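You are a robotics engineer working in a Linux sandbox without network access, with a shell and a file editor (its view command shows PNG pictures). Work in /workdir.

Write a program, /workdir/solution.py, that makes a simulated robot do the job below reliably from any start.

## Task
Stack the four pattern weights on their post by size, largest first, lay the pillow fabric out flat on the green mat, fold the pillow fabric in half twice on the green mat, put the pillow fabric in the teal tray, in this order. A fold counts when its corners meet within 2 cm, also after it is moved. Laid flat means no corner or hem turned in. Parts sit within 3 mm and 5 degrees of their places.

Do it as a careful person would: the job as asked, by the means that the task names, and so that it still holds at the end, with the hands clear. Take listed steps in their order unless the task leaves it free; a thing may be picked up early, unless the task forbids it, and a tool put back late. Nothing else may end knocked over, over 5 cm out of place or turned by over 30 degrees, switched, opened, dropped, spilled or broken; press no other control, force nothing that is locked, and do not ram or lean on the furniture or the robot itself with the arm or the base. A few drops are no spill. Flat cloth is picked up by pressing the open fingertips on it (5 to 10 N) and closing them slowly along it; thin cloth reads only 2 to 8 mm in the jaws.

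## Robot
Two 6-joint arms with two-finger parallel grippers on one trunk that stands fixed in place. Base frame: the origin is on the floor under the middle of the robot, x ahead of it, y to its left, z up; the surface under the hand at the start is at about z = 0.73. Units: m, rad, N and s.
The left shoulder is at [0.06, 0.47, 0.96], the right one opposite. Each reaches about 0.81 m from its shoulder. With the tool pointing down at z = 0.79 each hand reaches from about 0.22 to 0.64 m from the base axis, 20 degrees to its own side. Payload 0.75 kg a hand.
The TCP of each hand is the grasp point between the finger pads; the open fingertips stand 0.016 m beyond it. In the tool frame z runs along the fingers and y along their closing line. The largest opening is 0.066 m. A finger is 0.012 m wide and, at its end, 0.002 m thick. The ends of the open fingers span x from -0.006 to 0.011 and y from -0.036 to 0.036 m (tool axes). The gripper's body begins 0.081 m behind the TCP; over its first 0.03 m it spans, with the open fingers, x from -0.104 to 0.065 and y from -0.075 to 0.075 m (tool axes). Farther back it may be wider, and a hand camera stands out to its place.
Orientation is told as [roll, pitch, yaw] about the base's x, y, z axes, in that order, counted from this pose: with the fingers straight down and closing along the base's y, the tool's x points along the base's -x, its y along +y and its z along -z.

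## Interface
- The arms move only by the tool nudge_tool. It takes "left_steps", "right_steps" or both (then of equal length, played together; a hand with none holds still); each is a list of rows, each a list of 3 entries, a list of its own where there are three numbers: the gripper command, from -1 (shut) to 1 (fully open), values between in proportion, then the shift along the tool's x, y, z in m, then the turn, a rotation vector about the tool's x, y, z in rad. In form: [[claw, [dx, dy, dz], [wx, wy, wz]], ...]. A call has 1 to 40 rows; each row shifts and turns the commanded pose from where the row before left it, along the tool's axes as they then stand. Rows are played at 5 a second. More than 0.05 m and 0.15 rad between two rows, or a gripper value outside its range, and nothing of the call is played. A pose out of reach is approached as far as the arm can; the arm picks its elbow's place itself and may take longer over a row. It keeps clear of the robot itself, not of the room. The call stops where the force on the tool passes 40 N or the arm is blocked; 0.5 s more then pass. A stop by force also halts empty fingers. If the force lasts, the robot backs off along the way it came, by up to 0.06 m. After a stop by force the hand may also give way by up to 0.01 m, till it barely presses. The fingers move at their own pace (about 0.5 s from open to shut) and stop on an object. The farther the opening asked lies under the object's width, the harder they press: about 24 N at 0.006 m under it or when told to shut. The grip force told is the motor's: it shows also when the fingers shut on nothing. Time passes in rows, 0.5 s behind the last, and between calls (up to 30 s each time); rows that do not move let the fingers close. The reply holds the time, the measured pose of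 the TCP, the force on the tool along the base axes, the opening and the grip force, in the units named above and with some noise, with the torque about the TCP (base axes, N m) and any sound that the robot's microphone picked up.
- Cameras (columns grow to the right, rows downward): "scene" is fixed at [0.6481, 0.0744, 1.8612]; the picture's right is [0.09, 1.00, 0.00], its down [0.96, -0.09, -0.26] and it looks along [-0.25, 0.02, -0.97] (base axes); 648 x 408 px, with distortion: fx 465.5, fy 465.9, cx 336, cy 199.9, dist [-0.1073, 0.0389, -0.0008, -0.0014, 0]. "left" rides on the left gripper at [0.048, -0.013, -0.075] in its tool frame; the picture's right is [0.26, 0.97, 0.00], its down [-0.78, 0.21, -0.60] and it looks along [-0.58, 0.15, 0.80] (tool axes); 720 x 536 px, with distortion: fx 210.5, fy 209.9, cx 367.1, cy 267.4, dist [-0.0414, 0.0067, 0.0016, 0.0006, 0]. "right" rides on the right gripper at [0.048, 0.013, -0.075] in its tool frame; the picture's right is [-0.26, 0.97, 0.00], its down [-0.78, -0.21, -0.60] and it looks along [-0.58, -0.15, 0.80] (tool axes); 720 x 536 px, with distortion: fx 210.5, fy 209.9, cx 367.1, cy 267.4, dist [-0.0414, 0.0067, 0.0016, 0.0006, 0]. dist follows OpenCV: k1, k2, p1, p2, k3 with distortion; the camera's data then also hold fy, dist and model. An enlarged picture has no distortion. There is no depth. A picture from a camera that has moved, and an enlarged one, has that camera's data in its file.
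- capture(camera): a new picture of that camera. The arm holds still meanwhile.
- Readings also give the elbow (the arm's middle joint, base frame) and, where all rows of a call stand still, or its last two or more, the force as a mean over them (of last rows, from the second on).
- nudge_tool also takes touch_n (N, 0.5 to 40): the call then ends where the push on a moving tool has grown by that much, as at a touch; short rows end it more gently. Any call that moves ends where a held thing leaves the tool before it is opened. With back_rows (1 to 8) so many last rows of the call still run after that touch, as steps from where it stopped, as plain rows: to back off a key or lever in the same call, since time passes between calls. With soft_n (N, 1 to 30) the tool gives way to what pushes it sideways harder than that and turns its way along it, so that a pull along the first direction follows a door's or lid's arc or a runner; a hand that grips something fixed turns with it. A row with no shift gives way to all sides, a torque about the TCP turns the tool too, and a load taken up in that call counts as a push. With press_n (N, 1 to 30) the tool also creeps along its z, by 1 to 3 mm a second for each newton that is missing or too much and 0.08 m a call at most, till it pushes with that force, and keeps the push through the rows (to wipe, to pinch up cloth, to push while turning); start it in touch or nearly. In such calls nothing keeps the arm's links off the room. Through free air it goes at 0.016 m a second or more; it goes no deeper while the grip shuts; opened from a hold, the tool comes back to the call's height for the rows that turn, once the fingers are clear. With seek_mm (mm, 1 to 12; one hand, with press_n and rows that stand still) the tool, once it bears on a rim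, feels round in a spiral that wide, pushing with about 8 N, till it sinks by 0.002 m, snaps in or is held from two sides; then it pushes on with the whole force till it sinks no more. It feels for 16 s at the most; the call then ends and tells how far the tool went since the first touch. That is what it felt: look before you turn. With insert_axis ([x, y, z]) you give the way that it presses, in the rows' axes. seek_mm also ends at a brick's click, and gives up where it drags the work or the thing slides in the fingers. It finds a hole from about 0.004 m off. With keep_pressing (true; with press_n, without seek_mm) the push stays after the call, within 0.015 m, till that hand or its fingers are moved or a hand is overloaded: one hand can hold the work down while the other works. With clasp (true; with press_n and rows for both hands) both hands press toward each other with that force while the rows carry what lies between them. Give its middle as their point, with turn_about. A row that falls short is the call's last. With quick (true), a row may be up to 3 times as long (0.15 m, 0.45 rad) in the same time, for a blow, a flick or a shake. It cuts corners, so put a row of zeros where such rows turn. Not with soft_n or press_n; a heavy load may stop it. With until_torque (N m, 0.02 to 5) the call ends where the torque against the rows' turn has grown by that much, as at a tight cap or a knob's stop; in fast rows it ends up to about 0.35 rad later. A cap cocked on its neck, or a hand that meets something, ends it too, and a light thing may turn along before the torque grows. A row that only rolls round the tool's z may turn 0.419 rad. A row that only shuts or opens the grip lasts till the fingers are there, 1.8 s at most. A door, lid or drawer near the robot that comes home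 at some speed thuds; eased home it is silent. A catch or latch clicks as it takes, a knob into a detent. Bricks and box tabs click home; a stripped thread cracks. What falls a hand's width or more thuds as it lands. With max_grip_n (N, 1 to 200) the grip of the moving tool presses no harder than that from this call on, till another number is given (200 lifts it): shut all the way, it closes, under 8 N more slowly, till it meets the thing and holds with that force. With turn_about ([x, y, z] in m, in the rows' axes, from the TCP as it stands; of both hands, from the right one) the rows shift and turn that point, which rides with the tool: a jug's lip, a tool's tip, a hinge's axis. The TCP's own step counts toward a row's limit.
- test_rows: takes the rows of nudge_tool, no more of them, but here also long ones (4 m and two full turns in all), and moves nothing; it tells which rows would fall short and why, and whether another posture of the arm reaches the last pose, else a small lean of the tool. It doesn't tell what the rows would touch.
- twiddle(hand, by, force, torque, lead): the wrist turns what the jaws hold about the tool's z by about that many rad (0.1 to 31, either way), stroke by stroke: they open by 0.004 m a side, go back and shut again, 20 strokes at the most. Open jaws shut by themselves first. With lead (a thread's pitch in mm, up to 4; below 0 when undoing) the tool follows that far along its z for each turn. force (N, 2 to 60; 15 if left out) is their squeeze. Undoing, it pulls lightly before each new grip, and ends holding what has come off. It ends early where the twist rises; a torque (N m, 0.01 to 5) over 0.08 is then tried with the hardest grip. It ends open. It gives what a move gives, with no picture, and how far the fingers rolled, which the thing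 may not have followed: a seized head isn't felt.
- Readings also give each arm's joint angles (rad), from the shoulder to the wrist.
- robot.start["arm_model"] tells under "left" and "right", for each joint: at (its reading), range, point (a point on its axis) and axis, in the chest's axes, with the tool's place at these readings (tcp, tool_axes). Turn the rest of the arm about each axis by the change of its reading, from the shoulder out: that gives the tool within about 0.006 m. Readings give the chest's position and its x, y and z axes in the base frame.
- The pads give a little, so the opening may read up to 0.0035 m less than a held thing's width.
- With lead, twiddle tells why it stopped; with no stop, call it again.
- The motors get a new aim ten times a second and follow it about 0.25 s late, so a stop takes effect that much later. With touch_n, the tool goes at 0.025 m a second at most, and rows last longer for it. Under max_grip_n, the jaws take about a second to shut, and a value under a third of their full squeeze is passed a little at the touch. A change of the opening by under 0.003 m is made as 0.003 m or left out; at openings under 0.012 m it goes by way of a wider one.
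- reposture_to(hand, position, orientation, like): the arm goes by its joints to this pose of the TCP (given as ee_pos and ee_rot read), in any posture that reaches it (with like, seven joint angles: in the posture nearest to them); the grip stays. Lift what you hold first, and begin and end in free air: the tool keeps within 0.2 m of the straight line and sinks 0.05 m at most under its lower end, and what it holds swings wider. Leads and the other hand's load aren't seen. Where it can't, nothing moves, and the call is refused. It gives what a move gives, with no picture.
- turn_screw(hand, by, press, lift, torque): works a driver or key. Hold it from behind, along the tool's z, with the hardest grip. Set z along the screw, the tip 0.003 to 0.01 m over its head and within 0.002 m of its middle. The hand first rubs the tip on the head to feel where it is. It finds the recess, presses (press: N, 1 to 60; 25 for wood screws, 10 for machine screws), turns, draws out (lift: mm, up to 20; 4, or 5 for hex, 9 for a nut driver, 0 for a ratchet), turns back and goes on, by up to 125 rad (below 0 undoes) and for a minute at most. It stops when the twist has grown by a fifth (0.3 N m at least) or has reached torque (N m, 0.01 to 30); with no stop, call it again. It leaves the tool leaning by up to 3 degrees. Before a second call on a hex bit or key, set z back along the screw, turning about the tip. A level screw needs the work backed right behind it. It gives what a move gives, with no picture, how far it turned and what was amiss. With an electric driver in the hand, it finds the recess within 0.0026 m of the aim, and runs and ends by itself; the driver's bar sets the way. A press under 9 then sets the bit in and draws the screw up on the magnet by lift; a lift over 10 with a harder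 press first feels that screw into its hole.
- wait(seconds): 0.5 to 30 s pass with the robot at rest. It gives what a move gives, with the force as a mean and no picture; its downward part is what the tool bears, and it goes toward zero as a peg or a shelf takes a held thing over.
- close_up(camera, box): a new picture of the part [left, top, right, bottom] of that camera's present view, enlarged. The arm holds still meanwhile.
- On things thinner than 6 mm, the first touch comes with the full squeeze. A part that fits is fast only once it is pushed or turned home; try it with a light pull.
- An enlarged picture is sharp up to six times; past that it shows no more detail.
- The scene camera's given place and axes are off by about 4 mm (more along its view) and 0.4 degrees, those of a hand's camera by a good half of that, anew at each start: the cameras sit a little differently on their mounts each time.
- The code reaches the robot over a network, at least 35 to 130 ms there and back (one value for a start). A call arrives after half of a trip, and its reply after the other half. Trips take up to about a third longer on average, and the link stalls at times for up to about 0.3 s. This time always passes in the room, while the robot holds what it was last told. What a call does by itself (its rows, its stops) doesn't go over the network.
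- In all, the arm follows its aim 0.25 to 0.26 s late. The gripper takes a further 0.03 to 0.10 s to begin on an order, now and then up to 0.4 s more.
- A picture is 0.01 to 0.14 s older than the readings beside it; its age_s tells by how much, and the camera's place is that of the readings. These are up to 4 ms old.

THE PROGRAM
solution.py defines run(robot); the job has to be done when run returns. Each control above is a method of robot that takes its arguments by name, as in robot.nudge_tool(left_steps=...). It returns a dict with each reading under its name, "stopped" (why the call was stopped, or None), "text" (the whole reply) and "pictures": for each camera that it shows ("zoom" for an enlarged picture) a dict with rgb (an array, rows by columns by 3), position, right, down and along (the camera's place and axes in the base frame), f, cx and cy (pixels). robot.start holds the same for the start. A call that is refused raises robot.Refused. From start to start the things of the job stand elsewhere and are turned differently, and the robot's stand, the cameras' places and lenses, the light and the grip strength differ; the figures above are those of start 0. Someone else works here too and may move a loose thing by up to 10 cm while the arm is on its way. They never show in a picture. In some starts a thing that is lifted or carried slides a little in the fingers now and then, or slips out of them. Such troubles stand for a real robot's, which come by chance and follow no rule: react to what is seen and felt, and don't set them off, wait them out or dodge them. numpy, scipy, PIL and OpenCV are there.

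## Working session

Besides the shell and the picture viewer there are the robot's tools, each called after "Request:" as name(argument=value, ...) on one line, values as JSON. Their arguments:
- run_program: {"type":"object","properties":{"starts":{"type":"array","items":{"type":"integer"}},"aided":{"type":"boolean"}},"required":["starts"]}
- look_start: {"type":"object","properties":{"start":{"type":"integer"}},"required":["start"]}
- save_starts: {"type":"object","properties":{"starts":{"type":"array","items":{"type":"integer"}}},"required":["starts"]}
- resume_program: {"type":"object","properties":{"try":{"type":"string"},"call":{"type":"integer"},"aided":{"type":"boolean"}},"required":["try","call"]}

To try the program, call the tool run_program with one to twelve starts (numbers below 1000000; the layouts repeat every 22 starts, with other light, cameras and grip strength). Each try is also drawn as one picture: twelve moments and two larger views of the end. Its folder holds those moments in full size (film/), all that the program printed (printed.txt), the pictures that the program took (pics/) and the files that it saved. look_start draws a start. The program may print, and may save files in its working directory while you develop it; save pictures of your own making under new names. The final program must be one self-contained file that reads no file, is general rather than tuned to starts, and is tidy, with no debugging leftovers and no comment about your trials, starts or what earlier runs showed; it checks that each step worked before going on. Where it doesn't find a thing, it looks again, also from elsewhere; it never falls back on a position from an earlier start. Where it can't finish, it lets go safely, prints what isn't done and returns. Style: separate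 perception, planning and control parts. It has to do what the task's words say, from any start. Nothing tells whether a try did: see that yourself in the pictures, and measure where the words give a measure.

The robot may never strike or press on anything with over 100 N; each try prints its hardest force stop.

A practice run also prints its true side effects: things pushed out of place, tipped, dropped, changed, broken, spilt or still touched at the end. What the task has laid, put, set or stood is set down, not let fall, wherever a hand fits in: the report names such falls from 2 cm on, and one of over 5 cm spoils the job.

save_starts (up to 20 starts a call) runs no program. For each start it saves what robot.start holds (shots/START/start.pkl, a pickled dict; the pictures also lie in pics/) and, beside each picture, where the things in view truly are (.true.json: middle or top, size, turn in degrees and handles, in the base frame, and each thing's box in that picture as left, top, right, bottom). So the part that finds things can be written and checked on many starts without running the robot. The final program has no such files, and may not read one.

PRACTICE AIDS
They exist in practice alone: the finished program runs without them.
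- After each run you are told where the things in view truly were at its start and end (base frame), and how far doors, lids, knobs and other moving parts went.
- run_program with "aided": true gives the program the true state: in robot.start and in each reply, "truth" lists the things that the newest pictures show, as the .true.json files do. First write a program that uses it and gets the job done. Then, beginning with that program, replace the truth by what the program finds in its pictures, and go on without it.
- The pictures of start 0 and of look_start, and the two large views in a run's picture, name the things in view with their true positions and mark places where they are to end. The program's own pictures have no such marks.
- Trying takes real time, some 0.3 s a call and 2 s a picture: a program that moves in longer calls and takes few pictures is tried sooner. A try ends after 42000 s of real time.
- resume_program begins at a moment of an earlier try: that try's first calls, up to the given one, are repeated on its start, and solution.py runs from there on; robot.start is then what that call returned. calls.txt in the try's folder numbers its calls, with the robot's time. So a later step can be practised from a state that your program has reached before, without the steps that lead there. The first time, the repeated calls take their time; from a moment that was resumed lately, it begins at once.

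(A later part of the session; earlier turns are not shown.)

Request:
run_program(starts=[45,46,47,48,49,50,51,52,53,54,55,56], aided=true)

```text
start 45: the program ran to its end; ended at 519 s after 356 calls; force stops 0; side effects: pillow fabric is still touched; picture: runs/150_start45/film.png
truly, at the start (base frame, m): weight post middle [0.565, -0.33, 0.772], turned -36.0 degrees; large pattern weight middle [0.406, -0.416, 0.744], turned -94.0 degrees; medium pattern weight middle [0.318, -0.342, 0.744], turned -94.0 degrees; small pattern weight middle [0.331, -0.428, 0.744], turned -92.0 degrees; tiny pattern weight middle [0.412, -0.34, 0.744], turned -94.0 degrees; pillow fabric middle [0.647, 0.384, 0.753], its own corners [[0.762, 0.43, 0.745], [0.605, 0.505, 0.739], [0.523, 0.352, 0.739], [0.706, 0.266, 0.747]], 28% lying open; green mat top [0.475, -0.025, 0.73], turned 90.0 degrees; fabric tray top [0.37, 0.328, 0.734], turned -85.0 degrees; teal tray middle [0.37, 0.328, 0.75], turned -85.0 degrees
truly, at the end (base frame, m): weight post middle [0.565, -0.33, 0.772], turned -36.0 degrees; large pattern weight middle [0.406, -0.416, 0.744], turned -94.0 degrees; medium pattern weight middle [0.318, -0.342, 0.744], turned -94.0 degrees; small pattern weight middle [0.331, -0.428, 0.744], turned -92.0 degrees; tiny pattern weight middle [0.412, -0.34, 0.744], turned -94.0 degrees; pillow fabric middle [0.399, -0.222, 1.037], its own corners [[0.381, -0.004, 0.957], [0.389, -0.365, 0.981], [0.394, -0.344, 1.258], [0.375, -0.216, 0.889]], 18% lying open; green mat top [0.475, -0.025, 0.73], turned 90.0 degrees; fabric tray top [0.37, 0.328, 0.734], turned -85.0 degrees; teal tray middle [0.37, 0.328, 0.75], turned -85.0 degrees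; pattern weight tray middle [0.362, -0.383, 0.736], turned -94.0 degrees
c_away(rig,table,[]); log('NOTE DONE',round(Spy.t))
    ~~~~~~~~~~~~~~~^^^^^^^^^^^^^^
  File "solution.py", line 2308, in put_fabric_away
    flat = spread_out(rig, table, tried)
  File "solution.py", line 2117, in spread_out
    unfurl(rig, table, spot, hand)
    ~~~~~~^^^^^^^^^^^^^^^^^^^^^^^^
  File "solution.py", line 2023, in unfurl
    keepers = [OTHER[hand]] + [hand] * (hand in grips and chord > FABRIC_SIZE[1])  # a diagonal has two corners
                              ~~~~~~~^~~~~~~~~~~~~~~~~~~~~~~~~~~~~~~~~~~~~~~~~~~~
TypeError: can't multiply sequence by non-int of type 'numpy.bool'

start 46: the program ran to its end; ended at 701 s after 516 calls; force stops 0; side effects: pillow fabric is still touched; picture: runs/150_start46/film.png
truly, at the start (base frame, m): weight post middle [0.533, -0.404, 0.772], turned 109.0 degrees; large pattern weight middle [0.398, -0.451, 0.744], turned -98.0 degrees; medium pattern weight middle [0.315, -0.371, 0.744], turned -98.0 degrees; small pattern weight middle [0.305, -0.449, 0.744], turned -98.0 degrees; tiny pattern weight middle [0.409, -0.375, 0.744], turned -98.0 degrees; pillow fabric middle [0.696, 0.342, 0.753], its own corners [[0.748, 0.454, 0.745], [0.583, 0.402, 0.739], [0.628, 0.234, 0.739], [0.82, 0.296, 0.747]], 27% lying open; green mat top [0.475, -0.025, 0.73], turned 90.0 degrees; fabric tray top [0.383, 0.321, 0.734], turned -81.0 degrees; teal tray middle [0.383, 0.321, 0.75], turned -81.0 degrees; pattern weight tray middle [0.356, -0.415, 0.736], turned -98.0 degrees
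truly, at the end (base frame, m): weight post middle [0.533, -0.404, 0.772], turned 109.0 degrees; large pattern weight middle [0.398, -0.451, 0.744], turned -98.0 degrees; medium pattern weight middle [0.315, -0.371, 0.744], turned -98.0 degrees; small pattern weight middle [0.305, -0.449, 0.744], turned -98.0 degrees; tiny pattern weight middle [0.409, -0.375, 0.744], turned -98.0 degrees; pillow fabric middle [0.531, 0.205, 1.039], its own corners [[0.498, 0.316, 1.246], [0.511, 0.187, 0.89], [0.509, -0.004, 0.959], [0.56, 0.346, 0.99]], 22% lying open; green mat top [0.475, -0.025, 0.73], turned 90.0 degrees; fabric tray top [0.383, 0.353, 0.734], turned -79.0 degrees; teal tray middle [0.383, 0.353, 0.75], turned -79.0 degrees; remnant basket middle [0.698, 0.34, 0.76], turned -74.0 degrees
c_away(rig,table,[]); log('NOTE DONE',round(Spy.t))
    ~~~~~~~~~~~~~~~^^^^^^^^^^^^^^
  File "solution.py", line 2308, in put_fabric_away
    flat = spread_out(rig, table, tried)
  File "solution.py", line 2117, in spread_out
    unfurl(rig, table, spot, hand)
    ~~~~~~^^^^^^^^^^^^^^^^^^^^^^^^
  File "solution.py", line 2023, in unfurl
    keepers = [OTHER[hand]] + [hand] * (hand in grips and chord > FABRIC_SIZE[1])  # a diagonal has two corners
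                              ~~~~~~~^~~~~~~~~~~~~~~~~~~~~~~~~~~~~~~~~~~~~~~~~~~~
TypeError: can't multiply sequence by non-int of type 'numpy.bool'

start 47: the program ran to its end; ended at 416 s after 288 calls; force stops 0; side effects: none; picture: runs/150_start47/film.png
truly, at the start (base frame, m): weight post middle [0.569, -0.28, 0.772], turned -178.0 degrees; large pattern weight middle [0.437, -0.343, 0.744], turned -105.0 degrees; medium pattern weight middle [0.364, -0.253, 0.744], turned -105.0 degrees; small pattern weight middle [0.331, -0.317, 0.744], turned -63.0 degrees; tiny pattern weight middle [0.457, -0.268, 0.744], turned -105.0 degrees; pillow fabric middle [0.679, 0.483, 0.753], its own corners [[0.743, 0.588, 0.745], [0.573, 0.554, 0.739], [0.6, 0.382, 0.739], [0.798, 0.423, 0.747]], 28% lying open; green mat top [0.475, 0.075, 0.73], turned 90.0 degrees; fabric tray top [0.384, 0.413, 0.734], turned -91.0 degrees; pattern weight tray middle [0.399, -0.302, 0.736], turned -105.0 degrees; teal tray middle [0.384, 0.413, 0.75], turned -91.0 degrees
truly, at the end (base frame, m): weight post middle [0.569, -0.28, 0.772], turned -178.0 degrees; large pattern weight middle [0.437, -0.343, 0.744], turned -105.0 degrees; medium pattern weight middle [0.364, -0.253, 0.744], turned -105.0 degrees; small pattern weight middle [0.331, -0.317, 0.744], turned -63.0 degrees; tiny pattern weight middle [0.457, -0.268, 0.744], turned -105.0 degrees; pillow fabric middle [0.382, 0.401, 0.738], its own corners [[0.294, 0.31, 0.744], [0.306, 0.304, 0.737], [0.3, 0.299, 0.739], [0.296, 0.31, 0.74]], 28% lying open; green mat top [0.475, 0.075, 0.73], turned 90.0 degrees; fabric tray top [0.384, 0.413, 0.734], turned -91.0 degrees; teal tray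 middle [0.384, 0.413, 0.75], turned -91.0 degrees; remnant basket middle [0.681, 0.48, 0.76], turned -80.0 degrees; pattern weight tray middle [0.399, -0.302, 0.736], turned -105.0 degrees

start 48: the program ran to its end; ended at 416 s after 318 calls; force stops 0; side effects: pillow fabric is still touched; picture: runs/150_start48/film.png
truly, at the start (base frame, m): weight post middle [0.562, -0.352, 0.772], turned 2.0 degrees; large pattern weight middle [0.422, -0.427, 0.744], turned 68.0 degrees; medium pattern weight middle [0.326, -0.364, 0.744], turned -77.0 degrees; small pattern weight middle [0.344, -0.44, 0.744], turned -77.0 degrees; tiny pattern weight middle [0.415, -0.334, 0.744], turned -77.0 degrees; pillow fabric middle [0.63, 0.399, 0.753], its own corners [[0.716, 0.488, 0.745], [0.543, 0.492, 0.739], [0.53, 0.319, 0.739], [0.733, 0.315, 0.747]], 27% lying open; green mat top [0.475, -0.025, 0.73], turned 90.0 degrees; fabric tray top [0.368, 0.356, 0.734], turned -88.0 degrees; teal tray middle [0.368, 0.356, 0.75], turned -88.0 degrees; pattern weight tray middle [0.38, -0.39, 0.736], turned -77.0 degrees
truly, at the end (base frame, m): weight post middle [0.562, -0.352, 0.772], turned 2.0 degrees; large pattern weight middle [0.422, -0.427, 0.744], turned 68.0 degrees; medium pattern weight middle [0.326, -0.364, 0.744], turned -77.0 degrees; small pattern weight middle [0.344, -0.44, 0.744], turned -77.0 degrees; tiny pattern weight middle [0.415, -0.334, 0.744], turned -77.0 degrees; pillow fabric middle [0.434, -0.125, 1.016], its own corners [[0.419, -0.246, 1.22], [0.386, -0.059, 0.894], [0.418, 0.042, 0.976], [0.398, -0.299, 0.961]], 18% lying open; green mat top [0.475, -0.025, 0.73], turned 90.0 degrees; fabric tray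 top [0.368, 0.356, 0.734], turned -88.0 degrees; teal tray middle [0.368, 0.356, 0.75], turned -88.0 degrees
c_away(rig,table,[]); log('NOTE DONE',round(Spy.t))
    ~~~~~~~~~~~~~~~^^^^^^^^^^^^^^
  File "solution.py", line 2308, in put_fabric_away
    flat = spread_out(rig, table, tried)
  File "solution.py", line 2117, in spread_out
    unfurl(rig, table, spot, hand)
    ~~~~~~^^^^^^^^^^^^^^^^^^^^^^^^
  File "solution.py", line 2023, in unfurl
    keepers = [OTHER[hand]] + [hand] * (hand in grips and chord > FABRIC_SIZE[1])  # a diagonal has two corners
                              ~~~~~~~^~~~~~~~~~~~~~~~~~~~~~~~~~~~~~~~~~~~~~~~~~~~
TypeError: can't multiply sequence by non-int of type 'numpy.bool'

start 49: the program ran to its end; ended at 454 s after 307 calls; force stops 0; side effects: none; picture: runs/150_start49/film.png
truly, at the start (base frame, m): weight post middle [0.574, -0.277, 0.772], turned -60.0 degrees; large pattern weight middle [0.428, -0.377, 0.744], turned -82.0 degrees; medium pattern weight middle [0.344, -0.328, 0.744], turned -149.0 degrees; small pattern weight middle [0.337, -0.4, 0.744], turned -82.0 degrees; tiny pattern weight middle [0.419, -0.289, 0.744], turned 31.0 degrees; pillow fabric middle [0.681, 0.434, 0.753], its own corners [[0.752, 0.535, 0.745], [0.58, 0.512, 0.739], [0.594, 0.339, 0.739], [0.795, 0.367, 0.747]], 27% lying open; green mat top [0.475, 0.025, 0.73], turned 90.0 degrees; fabric tray top [0.385, 0.412, 0.734], turned -86.0 degrees; teal tray middle [0.385, 0.412, 0.75], turned -86.0 degrees; pattern weight tray middle [0.377, -0.354, 0.736], turned -82.0 degrees; remnant basket middle [0.682, 0.431, 0.76], turned -84.0 degrees
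truly, at the end (base frame, m): weight post middle [0.574, -0.277, 0.772], turned -60.0 degrees; large pattern weight middle [0.428, -0.377, 0.744], turned -82.0 degrees; medium pattern weight middle [0.344, -0.328, 0.744], turned -149.0 degrees; small pattern weight middle [0.337, -0.4, 0.744], turned -82.0 degrees; tiny pattern weight middle [0.419, -0.289, 0.744], turned 31.0 degrees; pillow fabric middle [0.389, 0.398, 0.738], its own corners [[0.311, 0.3, 0.746], [0.322, 0.293, 0.735], [0.317, 0.288, 0.735], [0.319, 0.298, 0.745]], 27% lying open; green mat top [0.475, 0.025, 0.73], turned 90.0 degrees; fabric tray top [0.385, 0.412, 0.734], turned -86.0 degrees; teal tray middle [0.385, 0.412, 0.75], turned -86.0 degrees; remnant basket middle [0.682, 0.431, 0.76], turned -84.0 degrees; pattern weight tray middle [0.377, -0.354, 0.736], turned -82.0 degrees

start 50: the program ran to its end; ended at 550 s after 397 calls; force stops 0; side effects: pillow fabric is still touched; picture: runs/150_start50/film.png
truly, at the start (base frame, m): weight post middle [0.544, -0.309, 0.772], turned -153.0 degrees; large pattern weight middle [0.416, -0.442, 0.744], turned -94.0 degrees; medium pattern weight middle [0.328, -0.367, 0.744], turned -94.0 degrees; small pattern weight middle [0.325, -0.453, 0.744], turned -151.0 degrees; tiny pattern weight middle [0.421, -0.365, 0.744], turned -94.0 degrees; pillow fabric middle [0.656, 0.329, 0.753], its own corners [[0.773, 0.368, 0.745], [0.621, 0.452, 0.739], [0.53, 0.303, 0.739], [0.709, 0.207, 0.747]], 27% lying open; green mat top [0.475, -0.025, 0.73], turned 90.0 degrees; fabric tray top [0.366, 0.381, 0.734], turned -96.0 degrees; pattern weight tray middle [0.371, -0.409, 0.736], turned -94.0 degrees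; teal tray middle [0.366, 0.381, 0.75], turned -96.0 degrees
truly, at the end (base frame, m): weight post middle [0.544, -0.309, 0.772], turned -153.0 degrees; large pattern weight middle [0.416, -0.442, 0.744], turned -94.0 degrees; medium pattern weight middle [0.328, -0.367, 0.744], turned -94.0 degrees; small pattern weight middle [0.325, -0.453, 0.744], turned -151.0 degrees; tiny pattern weight middle [0.421, -0.365, 0.744], turned -94.0 degrees; pillow fabric middle [0.392, -0.19, 1.024], its own corners [[0.364, -0.231, 0.801], [0.424, -0.26, 1.16], [0.443, -0.346, 1.043], [0.393, 0.03, 0.953]], 14% lying open; green mat top [0.475, -0.025, 0.73], turned 90.0 degrees; fabric tray top [0.366, 0.381, 0.734], turned -96.0 degrees; teal tray middle [0.366, 0.381, 0.75], turned -96.0 degrees
c_away(rig,table,[]); log('NOTE DONE',round(Spy.t))
    ~~~~~~~~~~~~~~~^^^^^^^^^^^^^^
  File "solution.py", line 2308, in put_fabric_away
    flat = spread_out(rig, table, tried)
  File "solution.py", line 2117, in spread_out
    unfurl(rig, table, spot, hand)
    ~~~~~~^^^^^^^^^^^^^^^^^^^^^^^^
  File "solution.py", line 2023, in unfurl
    keepers = [OTHER[hand]] + [hand] * (hand in grips and chord > FABRIC_SIZE[1])  # a diagonal has two corners
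                              ~~~~~~~^~~~~~~~~~~~~~~~~~~~~~~~~~~~~~~~~~~~~~~~~~~~
TypeError: can't multiply sequence by non-int of type 'numpy.bool'

start 51: the program ran to its end; ended at 534 s after 365 calls; force stops 0; side effects: pillow fabric is still touched; picture: runs/150_start51/film.png
truly, at the start (base frame, m): weight post middle [0.573, -0.366, 0.772], turned 131.0 degrees; large pattern weight middle [0.403, -0.447, 0.744], turned -94.0 degrees; medium pattern weight middle [0.324, -0.37, 0.744], turned 111.0 degrees; small pattern weight middle [0.325, -0.443, 0.744], turned 1.0 degrees; tiny pattern weight middle [0.408, -0.371, 0.744], turned -94.0 degrees; pillow fabric middle [0.65, 0.318, 0.753], its own corners [[0.746, 0.395, 0.745], [0.574, 0.422, 0.739], [0.54, 0.251, 0.739], [0.741, 0.222, 0.747]], 27% lying open; green mat top [0.475, -0.025, 0.73], turned 90.0 degrees; fabric tray top [0.394, 0.366, 0.734], turned -94.0 degrees; pattern weight tray middle [0.358, -0.414, 0.736], turned -94.0 degrees; teal tray middle [0.394, 0.366, 0.75], turned -94.0 degrees
truly, at the end (base frame, m): weight post middle [0.573, -0.366, 0.772], turned 131.0 degrees; large pattern weight middle [0.403, -0.447, 0.744], turned -94.0 degrees; medium pattern weight middle [0.324, -0.37, 0.744], turned 111.0 degrees; small pattern weight middle [0.325, -0.443, 0.744], turned 1.0 degrees; tiny pattern weight middle [0.408, -0.371, 0.744], turned -94.0 degrees; pillow fabric middle [0.374, -0.183, 1.042], its own corners [[0.449, -0.13, 0.878], [0.377, -0.287, 1.273], [0.37, -0.338, 0.986], [0.35, 0.006, 0.964]], 23% lying open; green mat top [0.475, -0.025, 0.73], turned 90.0 degrees; fabric tray top [0.394, 0.366, 0.734], turned -94.0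 degrees
c_away(rig,table,[]); log('NOTE DONE',round(Spy.t))
    ~~~~~~~~~~~~~~~^^^^^^^^^^^^^^
  File "solution.py", line 2308, in put_fabric_away
    flat = spread_out(rig, table, tried)
  File "solution.py", line 2117, in spread_out
    unfurl(rig, table, spot, hand)
    ~~~~~~^^^^^^^^^^^^^^^^^^^^^^^^
  File "solution.py", line 2023, in unfurl
    keepers = [OTHER[hand]] + [hand] * (hand in grips and chord > FABRIC_SIZE[1])  # a diagonal has two corners
                              ~~~~~~~^~~~~~~~~~~~~~~~~~~~~~~~~~~~~~~~~~~~~~~~~~~~
TypeError: can't multiply sequence by non-int of type 'numpy.bool'

start 52: the program ran to its end; ended at 525 s after 356 calls; force stops 0; side effects: pillow fabric is still touched; picture: runs/150_start52/film.png
truly, at the start (base frame, m): weight post middle [0.56, -0.364, 0.772], turned -36.0 degrees; large pattern weight middle [0.422, -0.431, 0.744], turned -90.0 degrees; medium pattern weight middle [0.329, -0.364, 0.744], turned -90.0 degrees; small pattern weight middle [0.329, -0.442, 0.744], turned -90.0 degrees; tiny pattern weight middle [0.407, -0.353, 0.744], turned -172.0 degrees; pillow fabric middle [0.647, 0.312, 0.753], its own corners [[0.718, 0.412, 0.745], [0.546, 0.39, 0.739], [0.56, 0.217, 0.739], [0.761, 0.244, 0.747]], 28% lying open; green mat top [0.475, -0.025, 0.73], turned 90.0 degrees; fabric tray top [0.398, 0.363, 0.734], turned -87.0 degrees; pattern weight tray middle [0.375, -0.401, 0.736], turned -90.0 degrees; teal tray middle [0.398, 0.363, 0.75], turned -87.0 degrees
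truly, at the end (base frame, m): weight post middle [0.56, -0.364, 0.772], turned -36.0 degrees; large pattern weight middle [0.422, -0.431, 0.744], turned -90.0 degrees; medium pattern weight middle [0.329, -0.364, 0.744], turned -90.0 degrees; small pattern weight middle [0.329, -0.442, 0.744], turned -90.0 degrees; tiny pattern weight middle [0.407, -0.353, 0.744], turned -172.0 degrees; pillow fabric middle [0.478, 0.208, 1.02], its own corners [[0.475, 0.08, 0.98], [0.517, 0.295, 1.192], [0.469, 0.149, 0.95], [0.484, 0.035, 0.936]], 18% lying open; green mat top [0.475, -0.025, 0.73], turned 90.0 degrees; fabric tray top [0.398, 0.363, 0.734], turned -87.0 degrees; remnant basket middle [0.648, 0.309, 0.76], turned -84.0 degrees; teal tray middle [0.398, 0.363, 0.75], turned -87.0 degrees
c_away(rig,table,[]); log('NOTE DONE',round(Spy.t))
    ~~~~~~~~~~~~~~~^^^^^^^^^^^^^^
  File "solution.py", line 2308, in put_fabric_away
    flat = spread_out(rig, table, tried)
  File "solution.py", line 2117, in spread_out
    unfurl(rig, table, spot, hand)
    ~~~~~~^^^^^^^^^^^^^^^^^^^^^^^^
  File "solution.py", line 2023, in unfurl
    keepers = [OTHER[hand]] + [hand] * (hand in grips and chord > FABRIC_SIZE[1])  # a diagonal has two corners
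                              ~~~~~~~^~~~~~~~~~~~~~~~~~~~~~~~~~~~~~~~~~~~~~~~~~~~
TypeError: can't multiply sequence by non-int of type 'numpy.bool'

start 53: the program ran to its end; ended at 122 s after 97 calls; force stops 0; side effects: pillow fabric is still touched; picture: runs/150_start53/film.png
truly, at the start (base frame, m): weight post middle [0.588, -0.411, 0.772], turned -172.0 degrees; large pattern weight middle [0.381, -0.424, 0.744], turned 70.0 degrees; medium pattern weight middle [0.339, -0.336, 0.744], turned -109.0 degrees; small pattern weight middle [0.313, -0.41, 0.744], turned -109.0 degrees; tiny pattern weight middle [0.429, -0.358, 0.744], turned -109.0 degrees; pillow fabric middle [0.633, 0.353, 0.753], its own corners [[0.741, 0.412, 0.745], [0.577, 0.468, 0.739], [0.514, 0.306, 0.739], [0.706, 0.242, 0.747]], 27% lying open; green mat top [0.475, -0.025, 0.73], turned 90.0 degrees; fabric tray top [0.367, 0.395, 0.734], turned -91.0 degrees; pattern weight tray middle [0.37, -0.387, 0.736], turned -109.0 degrees
truly, at the end (base frame, m): weight post middle [0.588, -0.411, 0.772], turned -172.0 degrees; large pattern weight middle [0.381, -0.424, 0.744], turned 70.0 degrees; medium pattern weight middle [0.339, -0.336, 0.744], turned -109.0 degrees; small pattern weight middle [0.313, -0.41, 0.744], turned -109.0 degrees; tiny pattern weight middle [0.429, -0.358, 0.744], turned -109.0 degrees; pillow fabric middle [0.489, -0.212, 1.041], its own corners [[0.447, -0.295, 1.231], [0.463, -0.272, 0.889], [0.456, 0.017, 0.959], [0.482, -0.366, 0.993]], 16% lying open; green mat top [0.475, -0.025, 0.73], turned 90.0 degrees; fabric tray top [0.367, 0.395, 0.734], turned -91.0 degrees
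c_away(rig,table,[]); log('NOTE DONE',round(Spy.t))
    ~~~~~~~~~~~~~~~^^^^^^^^^^^^^^
  File "solution.py", line 2308, in put_fabric_away
    flat = spread_out(rig, table, tried)
  File "solution.py", line 2117, in spread_out
    unfurl(rig, table, spot, hand)
    ~~~~~~^^^^^^^^^^^^^^^^^^^^^^^^
  File "solution.py", line 2023, in unfurl
    keepers = [OTHER[hand]] + [hand] * (hand in grips and chord > FABRIC_SIZE[1])  # a diagonal has two corners
                              ~~~~~~~^~~~~~~~~~~~~~~~~~~~~~~~~~~~~~~~~~~~~~~~~~~~
TypeError: can't multiply sequence by non-int of type 'numpy.bool'

start 54: the program ran to its end; ended at 580 s after 389 calls; force stops 1, the hardest at 47 N; side effects: pillow fabric is still touched; picture: runs/150_start54/film.png
truly, at the start (base frame, m): weight post middle [0.583, -0.274, 0.772], turned 79.0 degrees; large pattern weight middle [0.467, -0.388, 0.744], turned -84.0 degrees; medium pattern weight middle [0.367, -0.329, 0.744], turned -84.0 degrees; small pattern weight middle [0.375, -0.407, 0.744], turned -84.0 degrees; tiny pattern weight middle [0.477, -0.314, 0.744], turned 145.0 degrees; pillow fabric middle [0.664, 0.413, 0.753], its own corners [[0.736, 0.513, 0.745], [0.564, 0.493, 0.739], [0.577, 0.319, 0.739], [0.778, 0.345, 0.747]], 27% lying open; green mat top [0.525, 0.025, 0.73], turned 90.0 degrees; fabric tray top [0.407, 0.382, 0.734], turned -88.0 degrees; pattern weight tray middle [0.417, -0.363, 0.736], turned -84.0 degrees; teal tray middle [0.407, 0.382, 0.75], turned -88.0 degrees
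truly, at the end (base frame, m): weight post middle [0.579, -0.347, 0.772], turned 77.0 degrees; large pattern weight middle [0.467, -0.388, 0.744], turned -84.0 degrees; medium pattern weight middle [0.367, -0.329, 0.744], turned -84.0 degrees; small pattern weight middle [0.375, -0.407, 0.744], turned -84.0 degrees; tiny pattern weight middle [0.477, -0.314, 0.744], turned 145.0 degrees; pillow fabric middle [0.391, -0.178, 1.032], its own corners [[0.375, 0.051, 0.962], [0.364, -0.342, 0.983], [0.393, -0.297, 1.261], [0.367, -0.199, 0.871]], 17% lying open; green mat top [0.525, 0.025, 0.73], turned 90.0 degrees; fabric tray top [0.407, 0.382, 0.734], turned -88.0 degrees; teal tray middle [0.407, 0.382, 0.75], turned -88.0 degrees
c_away(rig,table,[]); log('NOTE DONE',round(Spy.t))
    ~~~~~~~~~~~~~~~^^^^^^^^^^^^^^
  File "solution.py", line 2308, in put_fabric_away
    flat = spread_out(rig, table, tried)
  File "solution.py", line 2117, in spread_out
    unfurl(rig, table, spot, hand)
    ~~~~~~^^^^^^^^^^^^^^^^^^^^^^^^
  File "solution.py", line 2023, in unfurl
    keepers = [OTHER[hand]] + [hand] * (hand in grips and chord > FABRIC_SIZE[1])  # a diagonal has two corners
                              ~~~~~~~^~~~~~~~~~~~~~~~~~~~~~~~~~~~~~~~~~~~~~~~~~~~
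TypeError: can't multiply sequence by non-int of type 'numpy.bool'

start 55: the program ran to its end; ended at 541 s after 379 calls; force stops 0; side effects: pillow fabric is still touched; picture: runs/150_start55/film.png
truly, at the start (base frame, m): weight post middle [0.55, -0.311, 0.772], turned -159.0 degrees; large pattern weight middle [0.385, -0.442, 0.744], turned -89.0 degrees; medium pattern weight middle [0.291, -0.376, 0.744], turned -89.0 degrees; small pattern weight middle [0.277, -0.453, 0.744], turned -16.0 degrees; tiny pattern weight middle [0.394, -0.366, 0.744], turned 1.0 degrees; pillow fabric middle [0.659, 0.388, 0.753], its own corners [[0.718, 0.496, 0.745], [0.55, 0.454, 0.739], [0.584, 0.283, 0.739], [0.78, 0.334, 0.747]], 27% lying open; green mat top [0.475, -0.025, 0.73], turned 90.0 degrees; fabric tray top [0.379, 0.34, 0.734], turned -80.0 degrees; pattern weight tray middle [0.337, -0.413, 0.736], turned -89.0 degrees; teal tray middle [0.379, 0.34, 0.75], turned -80.0 degrees
truly, at the end (base frame, m): weight post middle [0.55, -0.311, 0.772], turned -159.0 degrees; large pattern weight middle [0.385, -0.442, 0.744], turned -89.0 degrees; small pattern weight middle [0.277, -0.453, 0.744], turned -16.0 degrees; tiny pattern weight middle [0.394, -0.366, 0.744], turned 1.0 degrees; pillow fabric middle [0.461, -0.18, 1.046], its own corners [[0.383, -0.303, 1.056], [0.457, -0.018, 0.986], [0.446, -0.01, 1.015], [0.471, -0.322, 1.169]], 22% lying open; fabric tray top [0.379, 0.34, 0.734], turned -80.0 degrees; teal tray middle [0.379, 0.34, 0.75], turned -80.0 degrees
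c_away(rig,table,[]); log('NOTE DONE',round(Spy.t))
    ~~~~~~~~~~~~~~~^^^^^^^^^^^^^^
  File "solution.py", line 2308, in put_fabric_away
    flat = spread_out(rig, table, tried)
  File "solution.py", line 2117, in spread_out
    unfurl(rig, table, spot, hand)
    ~~~~~~^^^^^^^^^^^^^^^^^^^^^^^^
  File "solution.py", line 2023, in unfurl
    keepers = [OTHER[hand]] + [hand] * (hand in grips and chord > FABRIC_SIZE[1])  # a diagonal has two corners
                              ~~~~~~~^~~~~~~~~~~~~~~~~~~~~~~~~~~~~~~~~~~~~~~~~~~~
TypeError: can't multiply sequence by non-int of type 'numpy.bool'

start 56: the program ran to its end; ended at 420 s after 293 calls; force stops 0; side effects: none; picture: runs/150_start56/film.png
truly, at the start (base frame, m): weight post middle [0.611, -0.28, 0.772], turned -6.0 degrees; large pattern weight middle [0.476, -0.364, 0.744], turned -85.0 degrees; medium pattern weight middle [0.377, -0.305, 0.744], turned -85.0 degrees; small pattern weight middle [0.385, -0.383, 0.744], turned -85.0 degrees; tiny pattern weight middle [0.455, -0.307, 0.744], turned 6.0 degrees; pillow fabric middle [0.656, 0.45, 0.753], its own corners [[0.732, 0.547, 0.745], [0.559, 0.533, 0.739], [0.566, 0.359, 0.739], [0.767, 0.377, 0.747]], 27% lying open; green mat top [0.525, 0.025, 0.73], turned 90.0 degrees; fabric tray top [0.406, 0.436, 0.734], turned -88.0 degrees; pattern weight tray middle [0.427, -0.339, 0.736], turned -85.0 degrees; teal tray middle [0.406, 0.436, 0.75], turned -88.0 degrees
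truly, at the end (base frame, m): weight post middle [0.611, -0.28, 0.772], turned -6.0 degrees; large pattern weight middle [0.476, -0.364, 0.744], turned -85.0 degrees; medium pattern weight middle [0.377, -0.305, 0.744], turned -85.0 degrees; small pattern weight middle [0.385, -0.383, 0.744], turned -85.0 degrees; tiny pattern weight middle [0.455, -0.307, 0.744], turned 6.0 degrees; pillow fabric middle [0.406, 0.424, 0.738], its own corners [[0.321, 0.329, 0.743], [0.335, 0.323, 0.735], [0.328, 0.319, 0.737], [0.323, 0.327, 0.737]], 28% lying open; green mat top [0.525, 0.025, 0.73], turned 90.0 degrees; fabric tray top [0.406, 0.436, 0.734], turned -88.0 degrees; teal tray middle [0.406, 0.436, 0.75], turned -88.0 degrees; remnant basket middle [0.658, 0.447, 0.76], turned -87.0 degrees; pattern weight tray middle [0.427, -0.339, 0.736], turned -85.0 degrees
```

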